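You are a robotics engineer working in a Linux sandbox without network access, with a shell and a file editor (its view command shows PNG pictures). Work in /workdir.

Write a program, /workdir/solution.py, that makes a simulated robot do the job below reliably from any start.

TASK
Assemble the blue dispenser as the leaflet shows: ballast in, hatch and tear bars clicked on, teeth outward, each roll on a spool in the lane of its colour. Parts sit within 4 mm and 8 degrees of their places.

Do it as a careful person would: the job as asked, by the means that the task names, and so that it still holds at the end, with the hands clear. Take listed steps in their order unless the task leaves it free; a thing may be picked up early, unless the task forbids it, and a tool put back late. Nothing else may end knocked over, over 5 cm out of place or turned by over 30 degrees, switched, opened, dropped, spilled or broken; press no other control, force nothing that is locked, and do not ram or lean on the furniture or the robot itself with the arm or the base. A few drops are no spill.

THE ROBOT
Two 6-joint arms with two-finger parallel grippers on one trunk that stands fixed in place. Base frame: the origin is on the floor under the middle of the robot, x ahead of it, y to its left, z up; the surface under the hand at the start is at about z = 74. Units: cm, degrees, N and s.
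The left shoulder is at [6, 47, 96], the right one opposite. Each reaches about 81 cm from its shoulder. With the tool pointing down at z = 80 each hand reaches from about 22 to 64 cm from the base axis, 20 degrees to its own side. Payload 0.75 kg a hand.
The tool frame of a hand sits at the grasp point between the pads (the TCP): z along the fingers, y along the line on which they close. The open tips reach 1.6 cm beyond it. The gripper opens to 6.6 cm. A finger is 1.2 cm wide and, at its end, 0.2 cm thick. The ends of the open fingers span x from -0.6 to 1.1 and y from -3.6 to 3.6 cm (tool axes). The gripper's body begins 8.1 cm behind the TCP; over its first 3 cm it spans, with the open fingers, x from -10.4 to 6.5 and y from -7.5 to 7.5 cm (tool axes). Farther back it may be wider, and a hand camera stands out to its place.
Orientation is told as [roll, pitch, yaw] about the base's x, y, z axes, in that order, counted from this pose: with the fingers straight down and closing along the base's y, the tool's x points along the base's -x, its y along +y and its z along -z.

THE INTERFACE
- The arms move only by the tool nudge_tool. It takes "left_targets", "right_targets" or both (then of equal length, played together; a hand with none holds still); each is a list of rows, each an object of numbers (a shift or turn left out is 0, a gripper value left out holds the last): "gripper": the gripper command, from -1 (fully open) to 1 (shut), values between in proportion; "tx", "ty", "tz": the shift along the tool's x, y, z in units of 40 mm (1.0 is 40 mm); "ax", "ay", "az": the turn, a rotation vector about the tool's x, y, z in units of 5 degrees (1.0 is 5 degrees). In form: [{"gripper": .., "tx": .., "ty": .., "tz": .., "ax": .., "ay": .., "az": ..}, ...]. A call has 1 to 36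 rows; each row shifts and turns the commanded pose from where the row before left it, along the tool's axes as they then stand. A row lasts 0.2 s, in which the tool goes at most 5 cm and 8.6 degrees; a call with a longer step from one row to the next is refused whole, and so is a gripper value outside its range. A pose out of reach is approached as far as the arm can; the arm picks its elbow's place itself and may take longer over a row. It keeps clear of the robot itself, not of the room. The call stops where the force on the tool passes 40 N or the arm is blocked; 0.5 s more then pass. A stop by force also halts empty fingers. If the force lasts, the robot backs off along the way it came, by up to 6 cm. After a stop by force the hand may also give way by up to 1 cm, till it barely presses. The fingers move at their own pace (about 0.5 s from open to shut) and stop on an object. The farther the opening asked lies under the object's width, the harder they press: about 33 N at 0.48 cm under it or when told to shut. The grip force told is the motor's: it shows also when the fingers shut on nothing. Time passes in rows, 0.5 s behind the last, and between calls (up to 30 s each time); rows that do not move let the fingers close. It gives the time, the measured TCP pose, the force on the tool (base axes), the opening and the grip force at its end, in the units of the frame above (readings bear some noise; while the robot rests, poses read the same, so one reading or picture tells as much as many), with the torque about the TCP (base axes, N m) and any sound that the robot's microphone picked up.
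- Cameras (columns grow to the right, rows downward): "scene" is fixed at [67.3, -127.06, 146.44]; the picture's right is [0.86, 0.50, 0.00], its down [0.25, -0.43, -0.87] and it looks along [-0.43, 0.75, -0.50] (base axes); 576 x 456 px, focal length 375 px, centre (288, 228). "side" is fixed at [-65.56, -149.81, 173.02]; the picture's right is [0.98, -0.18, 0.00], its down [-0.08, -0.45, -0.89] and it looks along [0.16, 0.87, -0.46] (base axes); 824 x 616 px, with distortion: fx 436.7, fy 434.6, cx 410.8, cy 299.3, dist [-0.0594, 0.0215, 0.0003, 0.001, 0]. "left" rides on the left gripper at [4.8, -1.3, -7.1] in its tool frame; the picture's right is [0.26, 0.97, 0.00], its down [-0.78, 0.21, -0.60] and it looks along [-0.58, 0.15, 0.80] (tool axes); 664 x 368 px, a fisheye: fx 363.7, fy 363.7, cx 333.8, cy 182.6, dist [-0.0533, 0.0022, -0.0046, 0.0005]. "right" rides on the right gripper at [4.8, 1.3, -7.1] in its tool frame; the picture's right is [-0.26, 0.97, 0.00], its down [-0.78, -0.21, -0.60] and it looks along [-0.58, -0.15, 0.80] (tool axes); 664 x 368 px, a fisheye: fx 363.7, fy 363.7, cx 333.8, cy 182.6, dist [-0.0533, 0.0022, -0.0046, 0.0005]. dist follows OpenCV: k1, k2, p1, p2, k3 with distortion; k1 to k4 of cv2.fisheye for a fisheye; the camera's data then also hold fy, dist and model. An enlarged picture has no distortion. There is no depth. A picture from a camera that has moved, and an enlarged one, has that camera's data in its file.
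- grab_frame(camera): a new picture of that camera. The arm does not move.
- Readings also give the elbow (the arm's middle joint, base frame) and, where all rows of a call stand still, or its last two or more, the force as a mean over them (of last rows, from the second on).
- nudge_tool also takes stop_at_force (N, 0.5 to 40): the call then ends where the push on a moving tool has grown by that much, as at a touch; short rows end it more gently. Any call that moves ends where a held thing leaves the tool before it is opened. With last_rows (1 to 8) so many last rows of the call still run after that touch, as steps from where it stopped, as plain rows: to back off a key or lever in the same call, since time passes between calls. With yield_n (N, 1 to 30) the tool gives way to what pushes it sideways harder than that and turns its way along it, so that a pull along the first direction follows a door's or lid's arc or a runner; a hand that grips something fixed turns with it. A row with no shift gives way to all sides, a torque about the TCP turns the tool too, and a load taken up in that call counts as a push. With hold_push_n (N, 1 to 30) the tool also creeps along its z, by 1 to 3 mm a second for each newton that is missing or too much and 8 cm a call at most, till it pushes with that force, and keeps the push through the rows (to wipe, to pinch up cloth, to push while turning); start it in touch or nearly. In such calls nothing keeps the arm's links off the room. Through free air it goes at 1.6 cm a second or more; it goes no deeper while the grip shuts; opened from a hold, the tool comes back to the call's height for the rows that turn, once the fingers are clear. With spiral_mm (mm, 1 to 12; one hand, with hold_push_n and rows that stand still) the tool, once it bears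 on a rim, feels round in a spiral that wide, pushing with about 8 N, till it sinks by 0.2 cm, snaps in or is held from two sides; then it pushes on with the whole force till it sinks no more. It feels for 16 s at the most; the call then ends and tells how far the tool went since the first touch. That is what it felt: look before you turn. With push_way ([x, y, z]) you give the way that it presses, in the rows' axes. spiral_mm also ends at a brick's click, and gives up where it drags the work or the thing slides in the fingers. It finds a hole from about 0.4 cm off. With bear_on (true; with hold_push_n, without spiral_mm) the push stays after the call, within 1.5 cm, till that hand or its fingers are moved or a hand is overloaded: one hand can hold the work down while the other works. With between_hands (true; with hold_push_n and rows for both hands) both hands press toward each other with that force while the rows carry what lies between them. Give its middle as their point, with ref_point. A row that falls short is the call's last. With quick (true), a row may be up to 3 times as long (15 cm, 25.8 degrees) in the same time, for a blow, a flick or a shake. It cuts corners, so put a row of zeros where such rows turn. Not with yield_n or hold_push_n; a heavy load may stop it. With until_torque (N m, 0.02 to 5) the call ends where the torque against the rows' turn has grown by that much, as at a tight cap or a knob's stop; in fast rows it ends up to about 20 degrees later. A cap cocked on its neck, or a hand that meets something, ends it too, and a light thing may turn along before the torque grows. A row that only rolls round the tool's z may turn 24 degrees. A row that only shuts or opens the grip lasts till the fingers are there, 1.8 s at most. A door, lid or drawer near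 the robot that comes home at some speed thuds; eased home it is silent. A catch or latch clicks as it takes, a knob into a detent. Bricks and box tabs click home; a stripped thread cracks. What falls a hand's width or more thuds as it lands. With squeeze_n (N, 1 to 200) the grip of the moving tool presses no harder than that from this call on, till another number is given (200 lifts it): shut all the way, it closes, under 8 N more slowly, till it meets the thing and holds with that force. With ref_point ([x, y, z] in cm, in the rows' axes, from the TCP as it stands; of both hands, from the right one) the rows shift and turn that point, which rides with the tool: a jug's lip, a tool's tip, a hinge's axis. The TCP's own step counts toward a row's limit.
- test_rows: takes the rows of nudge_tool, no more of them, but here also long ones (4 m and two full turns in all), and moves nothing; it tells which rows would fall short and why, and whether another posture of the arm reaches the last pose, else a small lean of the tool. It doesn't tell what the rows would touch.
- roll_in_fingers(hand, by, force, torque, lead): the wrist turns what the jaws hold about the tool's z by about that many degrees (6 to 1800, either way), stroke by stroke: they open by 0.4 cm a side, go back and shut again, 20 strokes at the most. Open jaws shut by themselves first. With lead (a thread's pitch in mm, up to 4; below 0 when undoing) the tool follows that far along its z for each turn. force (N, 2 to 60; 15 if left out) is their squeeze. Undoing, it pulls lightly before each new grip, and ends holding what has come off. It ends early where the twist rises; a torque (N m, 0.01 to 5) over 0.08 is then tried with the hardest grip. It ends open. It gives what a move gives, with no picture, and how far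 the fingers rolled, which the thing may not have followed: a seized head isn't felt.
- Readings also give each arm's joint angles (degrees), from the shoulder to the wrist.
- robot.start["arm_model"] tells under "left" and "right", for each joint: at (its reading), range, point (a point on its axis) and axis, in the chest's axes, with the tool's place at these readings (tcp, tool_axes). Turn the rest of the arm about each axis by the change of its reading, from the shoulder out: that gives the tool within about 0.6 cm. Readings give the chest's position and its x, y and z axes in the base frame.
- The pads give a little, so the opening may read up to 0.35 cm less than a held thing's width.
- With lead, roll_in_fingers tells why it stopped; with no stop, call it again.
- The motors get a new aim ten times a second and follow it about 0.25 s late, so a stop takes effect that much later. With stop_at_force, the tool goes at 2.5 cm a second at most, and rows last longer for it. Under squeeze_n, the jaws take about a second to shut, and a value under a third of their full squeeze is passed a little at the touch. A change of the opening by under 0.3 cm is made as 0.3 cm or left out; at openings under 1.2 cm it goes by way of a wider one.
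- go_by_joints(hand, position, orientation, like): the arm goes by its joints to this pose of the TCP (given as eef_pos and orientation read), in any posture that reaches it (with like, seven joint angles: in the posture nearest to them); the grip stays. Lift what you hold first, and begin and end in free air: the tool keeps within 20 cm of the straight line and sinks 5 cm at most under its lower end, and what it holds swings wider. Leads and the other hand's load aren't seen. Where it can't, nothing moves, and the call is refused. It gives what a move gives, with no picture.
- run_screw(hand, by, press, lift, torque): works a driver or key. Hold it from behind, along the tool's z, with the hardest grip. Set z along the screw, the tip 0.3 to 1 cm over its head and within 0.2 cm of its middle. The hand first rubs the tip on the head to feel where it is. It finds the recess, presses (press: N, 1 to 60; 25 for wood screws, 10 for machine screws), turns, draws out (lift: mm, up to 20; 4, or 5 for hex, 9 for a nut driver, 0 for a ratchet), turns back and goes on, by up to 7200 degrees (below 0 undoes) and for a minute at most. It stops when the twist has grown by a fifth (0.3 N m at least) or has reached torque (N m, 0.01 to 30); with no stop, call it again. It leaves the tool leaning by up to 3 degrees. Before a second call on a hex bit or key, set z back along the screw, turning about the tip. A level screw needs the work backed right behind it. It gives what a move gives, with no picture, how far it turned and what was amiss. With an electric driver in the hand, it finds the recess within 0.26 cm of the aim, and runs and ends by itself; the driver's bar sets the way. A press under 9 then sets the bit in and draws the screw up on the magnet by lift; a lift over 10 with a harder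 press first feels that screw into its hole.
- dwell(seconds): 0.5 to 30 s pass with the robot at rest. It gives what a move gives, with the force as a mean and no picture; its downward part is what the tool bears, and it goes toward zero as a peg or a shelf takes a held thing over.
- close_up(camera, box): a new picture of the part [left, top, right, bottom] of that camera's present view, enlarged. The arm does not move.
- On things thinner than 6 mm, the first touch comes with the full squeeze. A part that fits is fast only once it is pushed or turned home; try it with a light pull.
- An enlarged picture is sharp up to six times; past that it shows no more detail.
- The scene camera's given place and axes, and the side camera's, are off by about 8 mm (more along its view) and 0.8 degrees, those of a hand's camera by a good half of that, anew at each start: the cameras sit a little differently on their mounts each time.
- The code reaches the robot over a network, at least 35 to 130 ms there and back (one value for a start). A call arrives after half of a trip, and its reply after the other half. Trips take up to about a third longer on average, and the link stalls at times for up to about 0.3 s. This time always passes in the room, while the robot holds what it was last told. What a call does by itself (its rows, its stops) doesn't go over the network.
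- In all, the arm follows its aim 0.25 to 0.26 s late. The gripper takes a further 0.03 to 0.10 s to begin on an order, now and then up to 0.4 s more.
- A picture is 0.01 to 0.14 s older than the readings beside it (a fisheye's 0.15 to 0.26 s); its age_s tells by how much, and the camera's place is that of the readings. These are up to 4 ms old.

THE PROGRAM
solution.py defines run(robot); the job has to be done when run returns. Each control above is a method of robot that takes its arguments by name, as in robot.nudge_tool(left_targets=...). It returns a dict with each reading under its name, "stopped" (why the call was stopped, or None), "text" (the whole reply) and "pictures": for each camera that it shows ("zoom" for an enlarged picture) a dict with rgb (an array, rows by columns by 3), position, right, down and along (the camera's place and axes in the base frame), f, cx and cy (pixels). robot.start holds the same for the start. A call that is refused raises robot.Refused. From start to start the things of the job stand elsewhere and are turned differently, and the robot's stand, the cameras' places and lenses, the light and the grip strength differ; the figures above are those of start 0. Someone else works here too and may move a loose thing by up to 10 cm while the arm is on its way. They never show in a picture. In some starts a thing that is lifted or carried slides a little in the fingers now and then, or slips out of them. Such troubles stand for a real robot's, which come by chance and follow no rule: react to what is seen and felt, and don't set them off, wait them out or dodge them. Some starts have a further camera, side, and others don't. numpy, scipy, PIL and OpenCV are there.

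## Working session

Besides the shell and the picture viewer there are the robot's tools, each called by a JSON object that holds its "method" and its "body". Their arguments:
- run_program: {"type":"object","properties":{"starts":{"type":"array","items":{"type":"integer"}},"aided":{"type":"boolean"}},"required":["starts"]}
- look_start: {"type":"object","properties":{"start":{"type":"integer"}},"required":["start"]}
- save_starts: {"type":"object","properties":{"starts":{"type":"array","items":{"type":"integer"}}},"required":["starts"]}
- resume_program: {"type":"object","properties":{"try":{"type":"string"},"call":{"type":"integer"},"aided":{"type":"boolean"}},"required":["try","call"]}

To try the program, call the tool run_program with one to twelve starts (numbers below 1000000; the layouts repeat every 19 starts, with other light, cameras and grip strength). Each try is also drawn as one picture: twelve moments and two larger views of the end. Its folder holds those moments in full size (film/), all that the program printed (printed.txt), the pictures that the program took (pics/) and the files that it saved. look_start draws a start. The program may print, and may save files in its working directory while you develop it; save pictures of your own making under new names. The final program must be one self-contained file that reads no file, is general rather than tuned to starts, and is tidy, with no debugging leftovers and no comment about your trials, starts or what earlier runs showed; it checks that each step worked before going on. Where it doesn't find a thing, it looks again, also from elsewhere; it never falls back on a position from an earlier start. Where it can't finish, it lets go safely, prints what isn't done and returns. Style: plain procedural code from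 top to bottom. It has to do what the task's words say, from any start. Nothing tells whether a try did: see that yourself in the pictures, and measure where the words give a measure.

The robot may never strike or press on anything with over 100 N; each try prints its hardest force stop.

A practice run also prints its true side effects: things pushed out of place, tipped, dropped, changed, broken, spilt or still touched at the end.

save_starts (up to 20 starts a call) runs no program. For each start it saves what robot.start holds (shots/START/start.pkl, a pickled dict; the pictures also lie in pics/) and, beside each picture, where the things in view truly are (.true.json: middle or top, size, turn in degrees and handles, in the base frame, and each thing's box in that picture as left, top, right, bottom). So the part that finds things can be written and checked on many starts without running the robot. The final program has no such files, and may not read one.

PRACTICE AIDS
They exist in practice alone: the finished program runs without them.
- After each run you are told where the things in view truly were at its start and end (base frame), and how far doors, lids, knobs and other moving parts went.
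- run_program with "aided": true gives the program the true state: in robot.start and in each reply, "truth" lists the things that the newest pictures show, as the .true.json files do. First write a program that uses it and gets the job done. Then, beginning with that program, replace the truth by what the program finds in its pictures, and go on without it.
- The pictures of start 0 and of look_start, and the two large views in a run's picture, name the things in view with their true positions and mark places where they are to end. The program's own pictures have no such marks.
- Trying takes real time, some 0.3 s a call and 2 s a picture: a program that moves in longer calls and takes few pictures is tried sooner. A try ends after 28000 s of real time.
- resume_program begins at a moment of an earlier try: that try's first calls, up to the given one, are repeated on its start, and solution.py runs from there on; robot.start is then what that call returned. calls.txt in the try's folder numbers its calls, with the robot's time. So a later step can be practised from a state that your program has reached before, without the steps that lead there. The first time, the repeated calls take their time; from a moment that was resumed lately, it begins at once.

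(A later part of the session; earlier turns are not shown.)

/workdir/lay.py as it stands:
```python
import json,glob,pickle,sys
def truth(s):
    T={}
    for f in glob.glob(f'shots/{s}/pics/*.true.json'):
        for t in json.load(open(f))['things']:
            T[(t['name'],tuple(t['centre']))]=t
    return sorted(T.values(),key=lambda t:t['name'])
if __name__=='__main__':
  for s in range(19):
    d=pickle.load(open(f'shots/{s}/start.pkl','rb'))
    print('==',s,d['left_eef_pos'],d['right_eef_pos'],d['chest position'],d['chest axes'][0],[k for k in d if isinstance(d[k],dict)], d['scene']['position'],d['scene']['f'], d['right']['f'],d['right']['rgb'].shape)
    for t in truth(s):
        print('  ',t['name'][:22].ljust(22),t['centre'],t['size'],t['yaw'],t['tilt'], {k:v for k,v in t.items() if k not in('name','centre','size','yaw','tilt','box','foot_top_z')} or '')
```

```bash
cd /workdir; python3 - <<'E'
import pickle
d=pickle.load(open('shots/0/start.pkl','rb'))
print(d.keys(), d['pictures'].keys())
E
sed -i "s/d\['scene'\]/d['pictures']['scene']/g; s/d\['right'\]/d['pictures']['right']/g; s/\[k for k in d if isinstance(d\[k\],dict)\]/list(d['pictures'])/" lay.py; python3 lay.py; python3 -c "
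import cv2,scipy,numpy,PIL;print(cv2.__version__,scipy.__version__,numpy.__version__,PIL.__version__)
import matplotlib"; python3 -c "import mujoco"; which gcc g++
```

```text
dict_keys(['stopped', 'text', 'clock', 'left_eef_pos', 'left_orientation', 'left_contact_force', 'left_ft_torque', 'left_opening', 'left_grasp_force', 'left_joint angles', 'left_elbow', 'right_eef_pos', 'right_orientation', 'right_contact_force', 'right_ft_torque', 'right_opening', 'right_grasp_force', 'right_joint angles', 'right_elbow', 'chest position', 'chest axes', 'pictures', 'arm_model']) dict_keys(['scene', 'right', 'left', 'side'])
== 0 [36.46, 29.03, 109.54] [35.27, -3.4, 100.75] [0.01, -0.01, 96.01] [1.0, -0.0005, 0.0] ['scene', 'right', 'left', 'side'] [  67.3  -127.06  146.44] 374.8 363.7 (368, 664, 3)
   axle spool             [38.3, 17.6, 76.7] [7.5, 7.5, 4.4] 97.0 0 
   axle spool             [50.8, 33.2, 76.2] [7.5, 7.5, 4.4] -39.0 0 
   axle spool             [58.1, 19.9, 76.7] [7.5, 7.5, 4.4] 97.0 0 
   black ballast hatch    [65.8, -18.3, 74.9] [10.8, 3.8, 1.8] 50.0 0 
   blue dispenser body    [48.7, 1.8, 78.6] [17.8, 21.5, 9.3] -71.0 0 
   cream stay tape roll   [70.6, -33.5, 75.5] [10.8, 10.8, 3.0] 12.0 0 
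   iron ballast weight    [56.1, -29.0, 75.0] [9.8, 2.8, 2.1] 65.0 0 
   purple stay tape roll  [65.6, 34.3, 75.5] [10.8, 10.8, 3.0] -18.0 0 
   red stay tape roll     [30.3, 27.9, 75.5] [10.8, 10.8, 3.0] 93.0 0 
   spool board            [48.2, 18.8, 74.6] [7.2, 28.0, 1.2] -83.0 0 
   steel tear bar         [37.4, -25.6, 74.5] [3.4, 2.0, 1.1] 122.0 0 
   steel tear bar         [41.0, -14.9, 74.5] [3.4, 2.0, 1.1] 68.0 0 
   steel tear bar         [55.4, -17.6, 74.5] [3.4, 2.0, 1.1] 159.0 0 
== 1 [38.91, 15.25, 97.51] [33.76, -10.43, 97.54] [0.01, 0.0, 96.0] [1.0, -0.0004, 0.0] ['scene', 'right', 'left', 'side'] [  23.21 -131.48  139.7 ] 357.4 363.7 (368, 664, 3)
   axle spool             [32.7, 3.2, 76.2] [7.5, 7.5, 4.4] -172.0 0 
   axle spool             [55.6, 23.0, 76.2] [7.5, 7.5, 4.4] 55.0 0 
   axle spool             [59.0, 11.5, 76.7] [7.5, 7.5, 4.4] 80.0 0 
   black ballast hatch    [31.0, -38.7, 74.9] [10.8, 3.8, 1.8] -51.0 0 
   blue dispenser body    [52.6, -4.6, 78.6] [17.8, 21.5, 9.3] -119.0 0 
   cream stay tape roll   [49.4, -38.4, 75.5] [10.8, 10.8, 3.0] -5.0 0 
   iron ballast weight    [53.0, -23.8, 75.0] [9.8, 2.8, 2.1] 34.0 0 
   purple stay tape roll  [71.2, 22.4, 75.5] [10.8, 10.8, 3.0] 4.0 0 
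   red stay tape roll     [37.2, 28.4, 75.5] [10.8, 10.8, 3.0] 44.0 0 
   spool board            [49.1, 13.2, 74.6] [7.2, 28.0, 1.2] -100.0 0 
   steel tear bar         [27.2, -10.5, 74.5] [3.4, 2.0, 1.1] 9.0 0 
   steel tear bar         [60.3, -34.3, 74.5] [3.4, 2.0, 1.1] -85.0 0 
   steel tear bar         [41.0, -20.8, 74.5] [3.4, 2.0, 1.1] -143.0 0 
== 2 [36.72, 20.07, 104.29] [26.83, -11.15, 106.54] [0.01, 0.01, 96.0] [1.0, 0.0, 0.0] ['scene', 'right', 'left', 'side'] [ 68.93 -90.18 190.15] 380.3 363.7 (368, 664, 3)
   axle spool             [45.2, 15.3, 76.7] [7.5, 7.5, 4.4] 89.0 0 
   axle spool             [55.2, 15.0, 76.7] [7.5, 7.5, 4.4] 89.0 0 
   axle spool             [65.2, 14.8, 76.7] [7.5, 7.5, 4.4] 89.0 0 
   black ballast hatch    [41.0, -22.1, 74.9] [10.8, 3.8, 1.8] 101.0 0 
   blue dispenser body    [50.1, -2.2, 78.6] [17.8, 21.5, 9.3] -97.0 0 
   cream stay tape roll   [73.4, -35.3, 75.5] [10.8, 10.8, 3.0] -127.0 0 
   iron ballast weight    [59.1, -20.6, 75.0] [9.8, 2.8, 2.1] -99.0 0 
   purple stay tape roll  [56.6, 27.5, 75.5] [10.8, 10.8, 3.0] 81.0 0 
   red stay tape roll     [40.2, 29.2, 75.5] [10.8, 10.8, 3.0] 120.0 0 
   spool board            [55.2, 15.0, 74.6] [7.2, 28.0, 1.2] -91.0 0 
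   steel tear bar         [50.2, -18.9, 74.5] [3.4, 2.0, 1.1] 128.0 0 
   steel tear bar         [52.0, -31.3, 74.5] [3.4, 2.0, 1.1] 127.0 0 
   steel tear bar         [48.1, -43.7, 74.5] [3.4, 2.0, 1.1] 169.0 0 
== 3 [32.21, 14.69, 103.94] [26.13, -12.69, 108.4] [-0.0, -0.01, 96.0] [1.0, 0.0, 0.0] ['scene', 'right', 'left', 'side'] [  68.49 -128.03  149.54] 356.1 363.7 (368, 664, 3)
   axle spool             [36.9, 5.8, 76.7] [7.5, 7.5, 4.4] 101.0 0 
   axle spool             [46.8, 7.7, 76.7] [7.5, 7.5, 4.4] 101.0 0 
   axle spool             [56.6, 9.5, 76.7] [7.5, 7.5, 4.4] 101.0 0 
   black ballast hatch    [61.1, -49.5, 74.9] [10.8, 3.8, 1.8] 165.0 0 
   blue dispenser body    [47.0, -9.1, 78.6] [17.8, 21.5, 9.3] -78.0 0 
   cream stay tape roll   [51.2, -31.1, 75.5] [10.8, 10.8, 3.0] -36.0 0 
   iron ballast weight    [31.6, -11.7, 75.0] [9.8, 2.8, 2.1] 83.0 0 
   purple stay tape roll  [55.9, 21.9, 75.5] [10.8, 10.8, 3.0] 83.0 0 
   red stay tape roll     [31.2, 18.3, 75.5] [10.8, 10.8, 3.0] 97.0 0 
   spool board            [46.8, 7.7, 74.6] [7.2, 28.0, 1.2] -79.0 0 
   steel tear bar         [40.0, -34.3, 74.5] [3.4, 2.0, 1.1] -16.0 0 
   steel tear bar         [62.9, -24.5, 74.5] [3.4, 2.0, 1.1] 172.0 0 
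   steel tear bar         [33.9, -28.5, 74.5] [3.4, 2.0, 1.1] -79.0 0 
== 4 [37.39, 18.78, 99.75] [32.77, -13.47, 100.21] [-0.01, -0.01, 95.98] [1.0, 0.0, 0.0] ['scene', 'right', 'left', 'side'] [  7.59 232.37 160.46] 450.3 363.7 (368, 664, 3)
   axle spool             [43.5, 17.7, 76.7] [7.5, 7.5, 4.4] 80.0 0 
   axle spool             [34.3, 9.2, 76.2] [7.5, 7.5, 4.4] -98.0 0 
   axle spool             [63.3, 14.4, 76.7] [7.5, 7.5, 4.4] 80.0 0 
   black ballast hatch    [65.5, -9.6, 74.9] [10.8, 3.8, 1.8] 79.0 0 
   blue dispenser body    [50.7, -0.3, 78.6] [17.8, 21.5, 9.3] -99.0 0 
   cream stay tape roll   [52.8, -31.3, 75.5] [10.8, 10.8, 3.0] -24.0 0 
   iron ballast weight    [37.2, -29.5, 75.0] [9.8, 2.8, 2.1] 133.0 0 
   purple stay tape roll  [62.9, 26.4, 75.5] [10.8, 10.8, 3.0] 176.0 0 
   red stay tape roll     [40.7, 31.1, 75.5] [10.8, 10.8, 3.0] -6.0 0 
   spool board            [53.4, 16.1, 74.6] [7.2, 28.0, 1.2] -100.0 0 
   steel tear bar         [37.3, -18.9, 74.5] [3.4, 2.0, 1.1] 110.0 0 
   steel tear bar         [30.6, -17.7, 74.5] [3.4, 2.0, 1.1] 82.0 0 
   steel tear bar         [38.1, -12.2, 74.5] [3.4, 2.0, 1.1] -110.0 0 
== 5 [35.37, 2.11, 99.87] [35.05, -22.74, 105.37] [0.0, 0.0, 95.99] [1.0, -0.0001, 0.0] ['scene', 'right', 'left', 'side'] [  86.86 -126.09  136.03] 390.7 363.7 (368, 664, 3)
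   axle spool             [36.9, -4.2, 76.7] [7.5, 7.5, 4.4] 95.0 0 
   axle spool             [46.9, -3.3, 76.7] [7.5, 7.5, 4.4] 95.0 0 
   axle spool             [56.9, -2.5, 76.7] [7.5, 7.5, 4.4] 95.0 0 
   black ballast hatch    [51.7, -55.1, 74.9] [10.8, 3.8, 1.8] -10.0 0 
   blue dispenser body    [52.4, -20.2, 78.6] [17.8, 21.5, 9.3] 104.0 0 
   cream stay tape roll   [70.8, -42.8, 75.5] [10.8, 10.8, 3.0] -68.0 0 
   iron ballast weight    [68.1, -60.6, 75.0] [9.8, 2.8, 2.1] -19.0 0 
   purple stay tape roll  [55.6, 11.2, 75.5] [10.8, 10.8, 3.0] 8.0 0 
   red stay tape roll     [33.4, 7.8, 75.5] [10.8, 10.8, 3.0] 179.0 0 
   spool board            [46.9, -3.3, 74.6] [7.2, 28.0, 1.2] -85.0 0 
   steel tear bar         [60.3, -40.8, 74.5] [3.4, 2.0, 1.1] -45.0 0 
   steel tear bar         [68.6, -31.1, 74.5] [3.4, 2.0, 1.1] -69.0 0 
   steel tear bar         [54.6, -36.4, 74.5] [3.4, 2.0, 1.1] -172.0 0 
== 6 [26.53, 11.88, 106.64] [31.16, -16.86, 108.53] [0.01, -0.02, 96.0] [1.0, -0.0001, 0.0] ['scene', 'right', 'left', 'side'] [107.16 -91.97 146.71] 403.1 363.7 (368, 664, 3)
   axle spool             [38.1, 5.2, 76.7] [7.5, 7.5, 4.4] 98.0 0 
   axle spool             [48.0, 6.6, 76.7] [7.5, 7.5, 4.4] 98.0 0 
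   axle spool             [58.4, 24.5, 76.2] [7.5, 7.5, 4.4] -21.0 0 
   black ballast hatch    [59.2, -29.8, 74.9] [10.8, 3.8, 1.8] 4.0 0 
   blue dispenser body    [56.8, -13.8, 78.6] [17.8, 21.5, 9.3] -66.0 0 
   cream stay tape roll   [73.5, -39.4, 75.5] [10.8, 10.8, 3.0] 164.0 0 
   iron ballast weight    [40.9, -29.7, 75.0] [9.8, 2.8, 2.1] 47.0 0 
   purple stay tape roll  [46.0, 19.0, 75.5] [10.8, 10.8, 3.0] 11.0 0 
   red stay tape roll     [32.4, 17.1, 75.5] [10.8, 10.8, 3.0] -157.0 0 
   spool board            [48.0, 6.6, 74.6] [7.2, 28.0, 1.2] -82.0 0 
   steel tear bar         [52.6, -40.9, 74.5] [3.4, 2.0, 1.1] -131.0 0 
   steel tear bar         [39.8, -12.9, 74.5] [3.4, 2.0, 1.1] 47.0 0 
   steel tear bar         [56.7, -49.4, 74.5] [3.4, 2.0, 1.1] 131.0 0 
== 7 [34.94, 22.96, 103.52] [34.16, -9.42, 101.52] [0.01, -0.01, 96.01] [1.0, 0.0, 0.0] ['scene', 'right', 'left', 'side'] [  63.93 -112.03  155.95] 378.2 363.7 (368, 664, 3)
   axle spool             [34.7, -3.5, 76.2] [7.5, 7.5, 4.4] -179.0 0 
   axle spool             [41.9, 20.3, 76.7] [7.5, 7.5, 4.4] 98.0 0 
   axle spool             [51.8, 21.6, 76.7] [7.5, 7.5, 4.4] 98.0 0 
   black ballast hatch    [55.9, -18.4, 74.9] [10.8, 3.8, 1.8] -149.0 0 
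   blue dispenser body    [53.1, 4.9, 78.6] [17.8, 21.5, 9.3] -88.0 0 
   cream stay tape roll   [62.8, -37.0, 75.5] [10.8, 10.8, 3.0] -34.0 0 
   iron ballast weight    [44.5, -20.4, 75.0] [9.8, 2.8, 2.1] 99.0 0 
   purple stay tape roll  [56.8, 33.8, 75.5] [10.8, 10.8, 3.0] -177.0 0 
   red stay tape roll     [37.7, 34.3, 75.5] [10.8, 10.8, 3.0] -28.0 0 
   spool board            [41.9, 20.3, 74.6] [7.2, 28.0, 1.2] -82.0 0 
   steel tear bar         [53.9, -10.8, 74.5] [3.4, 2.0, 1.1] 103.0 0 
   steel tear bar         [48.0, -8.8, 74.5] [3.4, 2.0, 1.1] -142.0 0 
   steel tear bar         [31.6, -15.2, 74.5] [3.4, 2.0, 1.1] 72.0 0 
== 8 [28.32, 6.36, 105.99] [39.66, -24.89, 102.14] [0.0, 0.01, 96.0] [1.0, 0.0, 0.0] ['scene', 'right', 'left', 'side'] [  34.56 -128.29  138.42] 408.0 363.7 (368, 664, 3)
   axle spool             [35.1, 11.9, 76.7] [7.5, 7.5, 4.4] 73.0 0 
   axle spool             [44.7, 9.0, 76.7] [7.5, 7.5, 4.4] 73.0 0 
   axle spool             [54.2, 6.0, 76.7] [7.5, 7.5, 4.4] 73.0 0 
   black ballast hatch    [32.7, -37.3, 74.9] [10.8, 3.8, 1.8] -98.0 0 
   blue dispenser body    [38.7, -7.8, 78.6] [17.8, 21.5, 9.3] -100.0 0 
   cream stay tape roll   [50.8, -47.5, 75.5] [10.8, 10.8, 3.0] -94.0 0 
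   dispenser leaflet      [70.8, -14.4, 87.3] [42.0, 19.3, 26.5] -101.0 0 
   iron ballast weight    [50.1, -31.1, 75.0] [9.8, 2.8, 2.1] 23.0 0 
   purple stay tape roll  [70.2, 19.6, 75.5] [10.8, 10.8, 3.0] 145.0 0 
   red stay tape roll     [43.1, 23.8, 75.5] [10.8, 10.8, 3.0] 127.0 0 
   spool board            [44.7, 9.0, 74.6] [7.2, 28.0, 1.2] -107.0 0 
   steel tear bar         [52.6, -16.1, 74.5] [3.4, 2.0, 1.1] 93.0 0 
   steel tear bar         [39.7, -41.7, 74.5] [3.4, 2.0, 1.1] 85.0 0 
   steel tear bar         [36.3, -25.0, 74.5] [3.4, 2.0, 1.1] -138.0 0 
== 9 [34.4, 23.92, 107.67] [34.18, -9.35, 104.51] [-0.0, 0.02, 95.99] [1.0, 0.0, 0.0] ['scene', 'right', 'left', 'side'] [  63.54 -120.21  149.14] 362.1 363.7 (368, 664, 3)
   axle spool             [28.9, 14.5, 76.7] [7.5, 7.5, 4.4] 93.0 0 
   axle spool             [38.9, 15.1, 76.7] [7.5, 7.5, 4.4] 93.0 0 
   axle spool             [48.9, 15.7, 76.7] [7.5, 7.5, 4.4] 93.0 0 
   black ballast hatch    [48.6, -19.7, 74.9] [10.8, 3.8, 1.8] 105.0 0 
   blue dispenser body    [42.9, -0.1, 78.6] [17.8, 21.5, 9.3] -83.0 0 
   cream stay tape roll   [51.9, -40.3, 75.5] [10.8, 10.8, 3.0] 179.0 0 
   iron ballast weight    [34.5, -32.2, 75.0] [9.8, 2.8, 2.1] -164.0 0 
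   purple stay tape roll  [55.8, 32.3, 75.5] [10.8, 10.8, 3.0] 149.0 0 
   red stay tape roll     [29.7, 26.0, 75.5] [10.8, 10.8, 3.0] -84.0 0 
   spool board            [38.9, 15.1, 74.6] [7.2, 28.0, 1.2] -87.0 0 
   steel tear bar         [60.6, -16.8, 74.5] [3.4, 2.0, 1.1] 140.0 0 
   steel tear bar         [59.7, -7.8, 74.5] [3.4, 2.0, 1.1] -27.0 0 
   steel tear bar         [41.8, -23.7, 74.5] [3.4, 2.0, 1.1] 71.0 0 
== 10 [33.62, 11.16, 101.89] [33.64, -10.93, 99.79] [-0.0, -0.0, 96.0] [1.0, -0.0002, 0.0] ['scene', 'right', 'left', 'side'] [ 13.24 137.81 142.03] 290.8 363.7 (368, 664, 3)
   axle spool             [32.9, 19.5, 76.7] [7.5, 7.5, 4.4] 88.0 0 
   axle spool             [31.4, 4.6, 76.2] [7.5, 7.5, 4.4] 117.0 0 
   axle spool             [52.9, 19.0, 76.7] [7.5, 7.5, 4.4] 88.0 0 
   black ballast hatch    [36.2, -13.0, 74.9] [10.8, 3.8, 1.8] 9.0 0 
   blue dispenser body    [53.5, 0.6, 78.6] [17.8, 21.5, 9.3] 4.0 0 
   cream stay tape roll   [54.7, -34.8, 75.5] [10.8, 10.8, 3.0] -169.0 0 
   iron ballast weight    [35.1, -23.4, 75.0] [9.8, 2.8, 2.1] -86.0 0 
   purple stay tape roll  [50.8, 30.8, 75.5] [10.8, 10.8, 3.0] -87.0 0 
   red stay tape roll     [35.7, 34.2, 75.5] [10.8, 10.8, 3.0] 121.0 0 
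   spool board            [42.9, 19.2, 74.6] [7.2, 28.0, 1.2] -92.0 0 
   steel tear bar         [45.9, -16.4, 74.5] [3.4, 2.0, 1.1] 89.0 0 
   steel tear bar         [33.8, -39.0, 74.5] [3.4, 2.0, 1.1] -71.0 0 
   steel tear bar         [27.8, -26.8, 74.5] [3.4, 2.0, 1.1] -1.0 0 
== 11 [31.84, 15.42, 103.37] [38.58, -16.12, 97.54] [0.0, 0.0, 96.01] [1.0, 0.0, 0.0] ['scene', 'right', 'left', 'side'] [-23.94 152.25 144.23] 304.2 363.7 (368, 664, 3)
   axle spool             [38.5, 10.7, 76.7] [7.5, 7.5, 4.4] 86.0 0 
   axle spool             [48.5, 10.0, 76.7] [7.5, 7.5, 4.4] 86.0 0 
   axle spool             [61.9, -9.0, 76.2] [7.5, 7.5, 4.4] -109.0 0 
   black ballast hatch    [60.8, -21.5, 74.9] [10.8, 3.8, 1.8] -29.0 0 
   blue dispenser body    [42.4, -6.0, 78.6] [17.8, 21.5, 9.3] 87.0 0 
   cream stay tape roll   [66.2, -42.6, 75.5] [10.8, 10.8, 3.0] -10.0 0 
   iron ballast weight    [39.6, -30.0, 75.0] [9.8, 2.8, 2.1] -14.0 0 
   purple stay tape roll  [55.0, 23.5, 75.5] [10.8, 10.8, 3.0] 113.0 0 
   red stay tape roll     [37.7, 27.7, 75.5] [10.8, 10.8, 3.0] -72.0 0 
   spool board            [48.5, 10.0, 74.6] [7.2, 28.0, 1.2] -94.0 0 
   steel tear bar         [34.9, -37.5, 74.5] [3.4, 2.0, 1.1] 139.0 0 
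   steel tear bar         [34.6, -23.8, 74.5] [3.4, 2.0, 1.1] -50.0 0 
   steel tear bar         [50.0, -26.0, 74.5] [3.4, 2.0, 1.1] 40.0 0 
== 12 [34.91, 5.63, 97.29] [36.19, -21.03, 105.63] [-0.0, 0.01, 96.02] [1.0, -0.0003, 0.0] ['scene', 'right', 'left', 'side'] [ 20.15 141.66 123.05] 298.3 363.7 (368, 664, 3)
   axle spool             [38.1, 3.0, 76.7] [7.5, 7.5, 4.4] 101.0 0 
   axle spool             [34.8, -31.1, 76.2] [7.5, 7.5, 4.4] -89.0 0 
   axle spool             [57.7, 6.9, 76.7] [7.5, 7.5, 4.4] 101.0 0 
   black ballast hatch    [68.9, -19.0, 74.9] [10.8, 3.8, 1.8] 71.0 0 
   blue dispenser body    [49.9, -14.9, 78.6] [17.8, 21.5, 9.3] -101.0 0 
   cream stay tape roll   [64.9, -47.4, 75.5] [10.8, 10.8, 3.0] -23.0 0 
   iron ballast weight    [50.1, -34.7, 75.0] [9.8, 2.8, 2.1] -15.0 0 
   purple stay tape roll  [66.3, 21.9, 75.5] [10.8, 10.8, 3.0] 53.0 0 
   red stay tape roll     [45.0, 19.4, 75.5] [10.8, 10.8, 3.0] -7.0 0 
   spool board            [47.9, 5.0, 74.6] [7.2, 28.0, 1.2] -79.0 0 
   steel tear bar         [47.4, -41.6, 74.5] [3.4, 2.0, 1.1] -50.0 0 
   steel tear bar         [32.2, -4.5, 74.5] [3.4, 2.0, 1.1] 19.0 0 
   steel tear bar         [33.9, -52.1, 74.5] [3.4, 2.0, 1.1] -159.0 0 
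== 13 [33.21, 12.34, 102.93] [33.55, -11.27, 100.38] [-0.0, 0.01, 95.99] [1.0, 0.0, 0.0] ['scene', 'right', 'left', 'side'] [ 39.12 149.68 156.43] 304.9 363.7 (368, 664, 3)
   axle spool             [41.8, 18.0, 76.7] [7.5, 7.5, 4.4] 83.0 0 
   axle spool             [51.7, 16.7, 76.7] [7.5, 7.5, 4.4] 83.0 0 
   axle spool             [61.6, 15.4, 76.7] [7.5, 7.5, 4.4] 83.0 0 
   black ballast hatch    [39.1, -19.3, 74.9] [10.8, 3.8, 1.8] -51.0 0 
   blue dispenser body    [47.5, -0.7, 78.6] [17.8, 21.5, 9.3] -11.0 0 
   cream stay tape roll   [54.0, -32.4, 75.5] [10.8, 10.8, 3.0] 77.0 0 
   iron ballast weight    [33.4, -6.4, 75.0] [9.8, 2.8, 2.1] 76.0 0 
   purple stay tape roll  [67.1, 29.1, 75.5] [10.8, 10.8, 3.0] -161.0 0 
   red stay tape roll     [50.1, 30.4, 75.5] [10.8, 10.8, 3.0] -107.0 0 
   spool board            [51.7, 16.7, 74.6] [7.2, 28.0, 1.2] -97.0 0 
   steel tear bar         [44.8, -35.9, 74.5] [3.4, 2.0, 1.1] -97.0 0 
   steel tear bar         [64.5, -34.7, 74.5] [3.4, 2.0, 1.1] -51.0 0 
   steel tear bar         [62.5, -42.5, 74.5] [3.4, 2.0, 1.1] 93.0 0 
== 14 [34.98, 23.0, 100.18] [34.58, -7.53, 102.27] [0.01, 0.0, 95.99] [1.0, 0.0, 0.0] ['scene', 'right', 'left', 'side'] [ -6.97 146.2  136.24] 278.2 363.7 (368, 664, 3)
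   axle spool             [37.8, 24.9, 76.7] [7.5, 7.5, 4.4] 91.0 0 
   axle spool             [47.8, 25.2, 76.7] [7.5, 7.5, 4.4] 91.0 0 
   axle spool             [57.8, 25.4, 76.7] [7.5, 7.5, 4.4] 91.0 0 
   black ballast hatch    [28.1, 6.8, 74.9] [10.8, 3.8, 1.8] -75.0 0 
   blue dispenser body    [52.4, 7.1, 78.6] [17.8, 21.5, 9.3] -66.0 0 
   cream stay tape roll   [51.9, -26.5, 75.5] [10.8, 10.8, 3.0] -59.0 0 
   iron ballast weight    [38.4, -13.5, 75.0] [9.8, 2.8, 2.1] -157.0 0 
   purple stay tape roll  [41.7, 37.8, 75.5] [10.8, 10.8, 3.0] -85.0 0 
   red stay tape roll     [26.8, 36.9, 75.5] [10.8, 10.8, 3.0] -139.0 0 
   spool board            [47.8, 25.2, 74.6] [7.2, 28.0, 1.2] -89.0 0 
   steel tear bar         [35.9, 1.3, 74.5] [3.4, 2.0, 1.1] -79.0 0 
   steel tear bar         [65.2, -21.7, 74.5] [3.4, 2.0, 1.1] -164.0 0 
   steel tear bar         [35.0, -21.0, 74.5] [3.4, 2.0, 1.1] 13.0 0 
== 15 [34.48, 8.04, 97.41] [35.06, -22.81, 101.28] [-0.01, -0.01, 95.99] [1.0, 0.0003, 0.0] ['scene', 'right', 'left', 'side'] [  57.67 -136.8   125.08] 368.6 363.7 (368, 664, 3)
   axle spool             [52.0, 20.3, 76.2] [7.5, 7.5, 4.4] 5.0 0 
   axle spool             [49.2, 6.3, 76.7] [7.5, 7.5, 4.4] 89.0 0 
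   axle spool             [59.2, 6.1, 76.7] [7.5, 7.5, 4.4] 89.0 0 
   black ballast hatch    [58.8, -11.3, 74.9] [10.8, 3.8, 1.8] -25.0 0 
   blue dispenser body    [42.1, -10.0, 78.6] [17.8, 21.5, 9.3] 176.0 0 
   cream stay tape roll   [65.8, -39.1, 75.5] [10.8, 10.8, 3.0] 20.0 0 
   iron ballast weight    [48.5, -53.4, 75.0] [9.8, 2.8, 2.1] 86.0 0 
   purple stay tape roll  [67.3, 23.3, 75.5] [10.8, 10.8, 3.0] 44.0 0 
   red stay tape roll     [37.9, 21.9, 75.5] [10.8, 10.8, 3.0] 18.0 0 
   spool board            [49.2, 6.3, 74.6] [7.2, 28.0, 1.2] -91.0 0 
   steel tear bar         [52.4, -30.5, 74.5] [3.4, 2.0, 1.1] -133.0 0 
   steel tear bar         [35.1, -25.6, 74.5] [3.4, 2.0, 1.1] 142.0 0 
   steel tear bar         [43.5, -44.4, 74.5] [3.4, 2.0, 1.1] 175.0 0 
== 16 [37.82, 17.9, 97.47] [32.72, -13.62, 105.12] [-0.01, 0.01, 95.99] [1.0, -0.0001, 0.0] ['scene', 'right', 'left', 'side'] [ 22.12 154.94 127.65] 278.3 363.7 (368, 664, 3)
   axle spool             [37.9, 13.4, 76.7] [7.5, 7.5, 4.4] 76.0 0 
   axle spool             [47.6, 11.1, 76.7] [7.5, 7.5, 4.4] 76.0 0 
   axle spool             [57.3, 8.7, 76.7] [7.5, 7.5, 4.4] 76.0 0 
   black ballast hatch    [46.9, -22.3, 74.9] [10.8, 3.8, 1.8] -33.0 0 
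   blue dispenser body    [42.3, -4.4, 78.6] [17.8, 21.5, 9.3] -103.0 0 
   cream stay tape roll   [61.4, -29.6, 75.5] [10.8, 10.8, 3.0] -78.0 0 
   iron ballast weight    [31.0, -23.2, 75.0] [9.8, 2.8, 2.1] 75.0 0 
   purple stay tape roll  [64.5, 23.2, 75.5] [10.8, 10.8, 3.0] -81.0 0 
   red stay tape roll     [38.8, 28.1, 75.5] [10.8, 10.8, 3.0] 159.0 0 
   spool board            [47.6, 11.1, 74.6] [7.2, 28.0, 1.2] -104.0 0 
   steel tear bar         [35.6, -35.4, 74.5] [3.4, 2.0, 1.1] -147.0 0 
   steel tear bar         [41.8, -29.5, 74.5] [3.4, 2.0, 1.1] -166.0 0 
   steel tear bar         [28.3, -38.8, 74.5] [3.4, 2.0, 1.1] -173.0 0 
== 17 [32.86, 13.21, 100.16] [26.98, -10.67, 107.74] [0.02, 0.01, 95.99] [1.0, 0.0, 0.0] ['scene', 'right', 'left', 'side'] [  47.82 -126.17  147.36] 369.8 363.7 (368, 664, 3)
   axle spool             [34.3, 14.1, 76.7] [7.5, 7.5, 4.4] 90.0 0 
   axle spool             [44.3, 14.2, 76.7] [7.5, 7.5, 4.4] 90.0 0 
   axle spool             [54.3, 14.2, 76.7] [7.5, 7.5, 4.4] 90.0 0 
   black ballast hatch    [63.8, 7.0, 74.9] [10.8, 3.8, 1.8] -115.0 0 
   blue dispenser body    [44.4, -8.2, 78.6] [17.8, 21.5, 9.3] 67.0 0 
   cream stay tape roll   [34.6, -39.5, 75.5] [10.8, 10.8, 3.0] 87.0 0 
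   iron ballast weight    [69.4, -28.9, 75.0] [9.8, 2.8, 2.1] -36.0 0 
   purple stay tape roll  [60.9, 27.6, 75.5] [10.8, 10.8, 3.0] 112.0 0 
   red stay tape roll     [42.4, 29.7, 75.5] [10.8, 10.8, 3.0] -128.0 0 
   spool board            [44.3, 14.2, 74.6] [7.2, 28.0, 1.2] -90.0 0 
   steel tear bar         [39.1, -25.7, 74.5] [3.4, 2.0, 1.1] 39.0 0 
   steel tear bar         [52.3, -33.4, 74.5] [3.4, 2.0, 1.1] 162.0 0 
   steel tear bar         [44.2, -39.8, 74.5] [3.4, 2.0, 1.1] -169.0 0 
== 18 [32.52, 14.02, 99.54] [33.26, -12.23, 101.85] [-0.01, -0.0, 96.01] [1.0, 0.0, 0.0] ['scene', 'right', 'left', 'side'] [-90.49 212.25 184.35] 463.6 363.7 (368, 664, 3)
   axle spool             [36.4, 20.0, 76.7] [7.5, 7.5, 4.4] 87.0 0 
   axle spool             [46.4, 19.5, 76.7] [7.5, 7.5, 4.4] 87.0 0 
   axle spool             [56.4, 19.0, 76.7] [7.5, 7.5, 4.4] 87.0 0 
   black ballast hatch    [56.4, -15.9, 74.9] [10.8, 3.8, 1.8] -148.0 0 
   blue dispenser body    [41.9, 2.3, 78.6] [17.8, 21.5, 9.3] -99.0 0 
   cream stay tape roll   [54.5, -30.5, 75.5] [10.8, 10.8, 3.0] -63.0 0 
   iron ballast weight    [26.4, -22.9, 75.0] [9.8, 2.8, 2.1] -70.0 0 
   purple stay tape roll  [62.3, 33.4, 75.5] [10.8, 10.8, 3.0] -39.0 0 
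   red stay tape roll     [34.2, 33.2, 75.5] [10.8, 10.8, 3.0] -58.0 0 
   spool board            [46.4, 19.5, 74.6] [7.2, 28.0, 1.2] -93.0 0 
   steel tear bar         [29.7, -11.9, 74.5] [3.4, 2.0, 1.1] 96.0 0 
   steel tear bar         [33.8, -38.1, 74.5] [3.4, 2.0, 1.1] 82.0 0 
   steel tear bar         [35.4, -26.8, 74.5] [3.4, 2.0, 1.1] 106.0 0 
4.12.0 1.16.1 2.3.5 12.3.0Traceback (most recent call last):
  File "<string>", line 3, in <module>
    import matplotlib
ModuleNotFoundError: No module named 'matplotlib'
which: no gcc in (/usr/local/sbin:/usr/local/bin:/usr/sbin:/usr/bin:/sbin:/bin)
which: no g++ in (/usr/local/sbin:/usr/local/bin:/usr/sbin:/usr/bin:/sbin:/bin)
```

```bash
cd /workdir; cat > lib0.py <<'E'
import numpy as np, cv2, pickle
from scipy.spatial.transform import Rotation as Rot
R0=np.diag([-1.,1.,-1.])
def Rof(o): return Rot.from_euler('xyz',o,degrees=True).as_matrix()@R0
def oof(R): return Rot.from_matrix(R@R0).as_euler('xyz',degrees=True)
def pose(r,h): return np.array(r[h+'_eef_pos']),Rof(r[h+'_orientation'])
def rows(p0,Ra,p1,Rb,step=4.5,turn=8.,grip=None):
    rv=Rot.from_matrix(Ra.T@Rb).as_rotvec()
    n=max(1,int(np.ceil(max(np.linalg.norm(p1-p0)/step,np.degrees(np.linalg.norm(rv))/turn))))
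    out=[];R=Ra.copy()
    for i in range(n):
        t=R.T@(p1-p0)/n/4; a=np.degrees(rv)/n/5
        row=dict(tx=t[0],ty=t[1],tz=t[2],ax=a[0],ay=a[1],az=a[2])
        if grip is not None: row['gripper']=grip
        out.append({k:float(v) for k,v in row.items()}); R=R@Rot.from_rotvec(rv/n).as_matrix()
    return out
E
cat lib0.py > solution.py; cat >> solution.py <<'E'
def run(robot):
    r=robot.start
    def go(h,p,o):
        nonlocal r
        p0,Ra=pose(r,h)
        r=robot.nudge_tool(**{h+'_targets':rows(p0,Ra,np.array(p,float),Rof(o))})
        print('GO',h,p,o,'->',r[h+'_eef_pos'],r[h+'_orientation'],r[h+'_contact_force'],r['stopped'],list(r.get('pictures',{})))
    go('right',[45,-3,105],[0,-35,0])
    print(r['text'])
    z=robot.grab_frame(camera='right'); print(z['text'], z.keys())
    for box in ([170,0,500,184],[170,150,500,368]):
        z=robot.close_up(camera='right',box=box); print(z['text']); print({k:(v.shape if k=='rgb' else v) for k,v in z['pictures']['zoom'].items()})
    z=robot.close_up(camera='scene',box=[470,150,576,290])
    go('right',[40,-3,100],[0,0,0])
    go('right',[40,-3,100],[0,0,0])
    r=robot.nudge_tool(right_targets=[{}]); print(r['text'])
    r=robot.nudge_tool(right_targets=[{}]); print(r['text'])
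    go('right',[50,0,97],[0,25,0])
    z=robot.close_up(camera='right',box=[200,0,500,200])
    print(robot.test_rows(right_targets=[{'tz':3}])['text'])
    print([a for a in dir(robot) if not a.startswith('_')])
E
```

```text
(no output)
```

{"method": "run_program", "body": {"starts": [0]}}

```text
start 0: the program ran to its end; ended at 7 s after 12 calls; force stops 0; side effects: none; picture: runs/003_start0/film.png
truly, at the start (base frame, cm): blue dispenser body middle [48.7, 1.8, 78.6], turned -71.0 degrees; axle spool middle [38.3, 17.6, 76.7], turned 97.0 degrees; cream stay tape roll middle [70.6, -33.5, 75.5], turned 12.0 degrees; axle spool middle [50.8, 33.2, 76.2], turned -39.0 degrees; purple stay tape roll middle [65.6, 34.3, 75.5], turned -18.0 degrees; axle spool middle [58.1, 19.9, 76.7], turned 97.0 degrees; red stay tape roll middle [30.3, 27.9, 75.5], turned 93.0 degrees; iron ballast weight middle [56.1, -29.0, 75.0], turned 65.0 degrees; steel tear bar middle [37.4, -25.6, 74.5], turned 122.0 degrees; steel tear bar middle [41.0, -14.9, 74.5], turned 68.0 degrees; steel tear bar middle [55.4, -17.6, 74.5], turned 159.0 degrees; black ballast hatch middle [65.8, -18.3, 74.9], turned 50.0 degrees; spool board middle [48.2, 18.8, 74.6], turned -83.0 degrees
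truly, at the end (base frame, cm): blue dispenser body middle [48.7, 1.8, 78.6], turned -71.0 degrees; axle spool middle [38.3, 17.6, 76.7], turned 97.0 degrees; cream stay tape roll middle [70.6, -33.5, 75.5], turned 12.0 degrees; axle spool middle [50.8, 33.2, 76.2], turned -39.0 degrees; purple stay tape roll middle [65.6, 34.3, 75.5], turned -18.0 degrees; axle spool middle [58.1, 19.9, 76.7], turned 97.0 degrees; red stay tape roll middle [30.3, 27.9, 75.5], turned 93.0 degrees; iron ballast weight middle [56.1, -29.0, 75.0], turned 65.0 degrees; steel tear bar middle [37.4, -25.6, 74.5], turned 122.0 degrees; steel tear bar middle [41.0, -14.9, 74.5], turned 68.0 degrees; steel tear bar middle [55.4, -17.6, 74.5], turned 159.0 degrees; black ballast hatch middle [65.8, -18.3, 74.9], turned 50.0 degrees; spool board middle [48.2, 18.8, 74.6], turned -83.0 degrees
), 'right': array([0.2126, 0.9695, 0.1218]), 'down': array([ 0.3095, -0.185 ,  0.9327]), 'along': array([ 0.9269, -0.1606, -0.3393]), 'f': 594.5, 'cx': 328.9, 'cy': 514.6, 'age_s': 0.227, 'rgb': (664, 664, 3)}
1.63 times; it has an f, cx and cy of its own
{'position': array([ 37.32,  -1.51, 106.63]), 'right': array([0.2125, 0.9695, 0.1218]), 'down': array([ 0.3093, -0.185 ,  0.9328]), 'along': array([ 0.9269, -0.1606, -0.3391]), 'f': 592.1, 'cx': 328.9, 'cy': 173.9, 'age_s': 0.224, 'rgb': (664, 664, 3)}
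GO right [40, -3, 100] [0, 0, 0] -> [39.84, -2.97, 102.24] [1.9, -2.0, 0.0] [-9.1, -10.7, -4.1] None []
GO right [40, -3, 100] [0, 0, 0] -> [39.91, -2.99, 100.07] [0.1, 0.0, 0.0] [0.1, 0.2, 4.3] None []
clock: 5.4
left_eef_pos: [36.44, 29.04, 109.54]
left_orientation: [0.3, 0.6, -0.1]
left_contact_force: [-0.8, 0.6, -0.4]
left_mean force: [-1.23, 0.41, -0.68]
left_ft_torque: [0.06, 0.03, 0.04]
left_opening: 6.6
left_grasp_force: 0.0
left_joint angles: [30.5, -0.3, 0.0, 83.7, 0.1, 97.4, 30.4]
left_elbow: [10.99, 44.09, 126.0]
right_eef_pos: [39.89, -2.98, 100.0]
right_orientation: [0.2, 0.1, 0.1]
right_contact_force: [-3.5, -4.5, 1.2]
right_mean force: [-4.0, -3.75, 1.3]
right_ft_torque: [-0.03, -0.05, -0.03]
right_opening: 6.6
right_grasp_force: 0.1
right_joint angles: [52.3, 52.2, 0.0, 17.8, 0.2, 110.0, 52.3]
right_elbow: [22.69, -25.43, 109.7]
right joints allow a turn about the tool's z of: [120.0, -220.0]
chest position: [0.01, -0.01, 96.01]
chest axes: [[1.0, 0.0, 0.0], [0.0, 1.0, 0.0], [0.0, 0.0, 1.0]]
clock: 6.2
left_eef_pos: [36.44, 29.04, 109.54]
left_orientation: [0.3, 0.6, -0.1]
left_contact_force: [-1.5, 1.4, -0.3]
left_mean force: [-1.22, 0.42, -0.94]
left_ft_torque: [0.04, 0.07, 0.06]
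left_opening: 6.6
left_grasp_force: 0.0
left_joint angles: [30.5, -0.3, 0.0, 83.7, 0.1, 97.4, 30.4]
left_elbow: [10.99, 44.09, 126.0]
right_eef_pos: [39.89, -2.98, 100.0]
right_orientation: [0.2, 0.1, 0.1]
right_contact_force: [-3.5, -3.7, 1.5]
right_mean force: [-3.87, -4.27, 0.95]
right_ft_torque: [-0.05, -0.06, -0.06]
right_opening: 6.6
right_grasp_force: 0.2
right_joint angles: [52.3, 52.2, 0.0, 17.8, 0.2, 110.0, 52.3]
right_elbow: [22.69, -25.43, 109.7]
right joints allow a turn about the tool's z of: [120.0, -220.0]
chest position: [0.01, -0.01, 96.01]
chest axes: [[1.0, 0.0, 0.0], [0.0, 1.0, 0.0], [0.0, 0.0, 1.0]]
GO right [50, 0, 97] [0, 25, 0] -> [39.97, -3.08, 99.63] [-0.2, 0.9, 0.0] [-7.2, -7.8, -1.8] None []
every row is in reach
['Refused', 'start']
```

```bash
cd /workdir; ls -R runs/003_start0; cat runs/003_start0/printed.txt | head -60; cat runs/003_start0/calls.txt
```

```text
runs/003_start0:
calls.txt
film
film.png
pics
printed.txt
solution.py

runs/003_start0/film:
00_0s.png
01_0s.png
02_0s.png
03_5s.png
04_5s.png
05_5s.png
06_5s.png
07_5s.png
08_5s.png
09_7s.png
10_7s.png
11_7s.png

runs/003_start0/pics:
000_left.json
000_left.png
000_right.json
000_right.png
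000_scene.json
000_scene.png
000_side.json
000_side.png
002_right.json
002_right.png
003_zoom.json
003_zoom.png
004_zoom.json
004_zoom.png
005_zoom.json
005_zoom.png
012_zoom.json
012_zoom.png
GO right [45, -3, 105] [0, -35, 0] -> [45.14, -2.88, 103.43] [-1.5, -33.7, 0.8] [15.4, 24.2, 7.4] None []
clock: 1.6
left_eef_pos: [36.44, 29.04, 109.54]
left_orientation: [0.3, 0.6, -0.1]
left_contact_force: [-0.6, 1.3, -1.5]
left_ft_torque: [0.06, 0.02, -0.01]
left_opening: 6.6
left_grasp_force: 0.0
left_joint angles: [30.5, -0.3, 0.0, 83.7, 0.1, 97.4, 30.4]
left_elbow: [10.99, 44.09, 126.0]
right_eef_pos: [45.14, -2.88, 103.43]
right_orientation: [-1.5, -33.7, 0.8]
right_contact_force: [15.4, 24.2, 7.4]
right_ft_torque: [-0.15, 0.21, -0.14]
right_opening: 6.6
right_grasp_force: 0.0
right_joint angles: [57.8, 37.0, 0.0, 45.9, -29.1, 79.8, 58.2]
right_elbow: [18.21, -27.7, 116.4]
right joints allow a turn about the tool's z of: [110.0, -230.0]
chest position: [0.01, -0.01, 96.01]
chest axes: [[1.0, 0.0, 0.0], [0.0, 1.0, 0.0], [0.0, 0.0, 1.0]]
taken dict_keys(['stopped', 'text', 'taken', 'pictures'])
1.63 times; it has an f, cx and cy of its own
{'position': array([ 37.32,  -1.51, 106.63]), 'right': array([0.2126, 0.9695, 0.1218]), 'down': array([ 0.3095, -0.185 ,  0.9327]), 'along': array([ 0.9269, -0.1606, -0.3393]), 'f': 594.5, 'cx': 328.9, 'cy': 514.6, 'age_s': 0.227, 'rgb': (664, 664, 3)}
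1.63 times; it has an f, cx and cy of its own
{'position': array([ 37.32,  -1.51, 106.63]), 'right': array([0.2125, 0.9695, 0.1218]), 'down': array([ 0.3093, -0.185 ,  0.9328]), 'along': array([ 0.9269, -0.1606, -0.3391]), 'f': 592.1, 'cx': 328.9, 'cy': 173.9, 'age_s': 0.224, 'rgb': (664, 664, 3)}
GO right [40, -3, 100] [0, 0, 0] -> [39.84, -2.97, 102.24] [1.9, -2.0, 0.0] [-9.1, -10.7, -4.1] None []
GO right [40, -3, 100] [0, 0, 0] -> [39.91, -2.99, 100.07] [0.1, 0.0, 0.0] [0.1, 0.2, 4.3] None []
clock: 5.4
left_eef_pos: [36.44, 29.04, 109.54]
left_orientation: [0.3, 0.6, -0.1]
left_contact_force: [-0.8, 0.6, -0.4]
left_mean force: [-1.23, 0.41, -0.68]
left_ft_torque: [0.06, 0.03, 0.04]
left_opening: 6.6
left_grasp_force: 0.0
left_joint angles: [30.5, -0.3, 0.0, 83.7, 0.1, 97.4, 30.4]
left_elbow: [10.99, 44.09, 126.0]
right_eef_pos: [39.89, -2.98, 100.0]
right_orientation: [0.2, 0.1, 0.1]
right_contact_force: [-3.5, -4.5, 1.2]
right_mean force: [-4.0, -3.75, 1.3]
right_ft_torque: [-0.03, -0.05, -0.03]
right_opening: 6.6
right_grasp_force: 0.1
right_joint angles: [52.3, 52.2, 0.0, 17.8, 0.2, 110.0, 52.3]
right_elbow: [22.69, -25.43, 109.7]
right joints allow a turn about the tool's z of: [120.0, -220.0]
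chest position: [0.01, -0.01, 96.01]
chest axes: [[1.0, 0.0, 0.0], [0.0, 1.0, 0.0], [0.0, 0.0, 1.0]]
clock: 6.2
left_eef_pos: [36.44, 29.04, 109.54]
left_orientation: [0.3, 0.6, -0.1]
left_contact_force: [-1.5, 1.4, -0.3]
left_mean force: [-1.22, 0.42, -0.94]
left_ft_torque: [0.04, 0.07, 0.06]
left_opening: 6.6
left_grasp_force: 0.0
left_joint angles: [30.5, -0.3, 0.0, 83.7, 0.1, 97.4, 30.4]
left_elbow: [10.99, 44.09, 126.0]
1 1.6 s nudge_tool
2 1.8 s grab_frame
3 1.9 s close_up
4 2.0 s close_up
5 2.1 s close_up
6 3.7 s nudge_tool
7 4.6 s nudge_tool
8 5.4 s nudge_tool
9 6.2 s nudge_tool
10 7.0 s nudge_tool
11 7.1 s close_up
12 7.2 s test_rows
```

View /workdir/runs/003_start0/film.png

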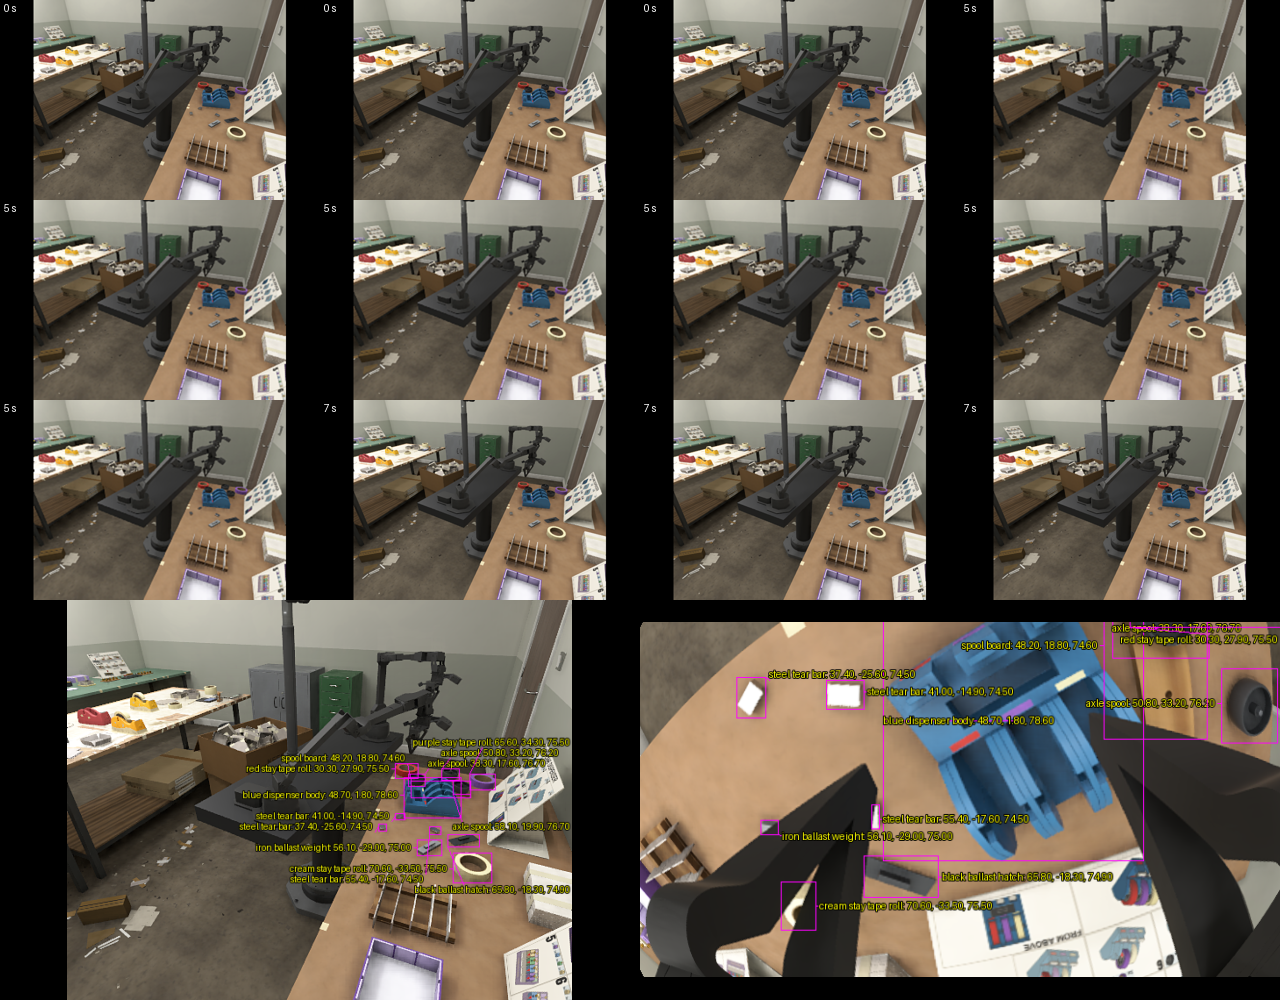

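```bash
cd /workdir; mkdir -p v; python3 - <<'E'
import cv2,numpy as np
a=[cv2.imread(f'runs/003_start0/pics/{n}.png') for n in ('003_zoom','004_zoom','002_right','005_zoom')]
print([x.shape for x in a])
cv2.imwrite('v/a.png',np.hstack([a[0][::-1,::-1],a[1][::-1,::-1]]))
cv2.imwrite('v/b.png',a[2][::-1,::-1])
E
```

```text
[(664, 664, 3), (664, 664, 3), (368, 664, 3), (456, 576, 3)]
```

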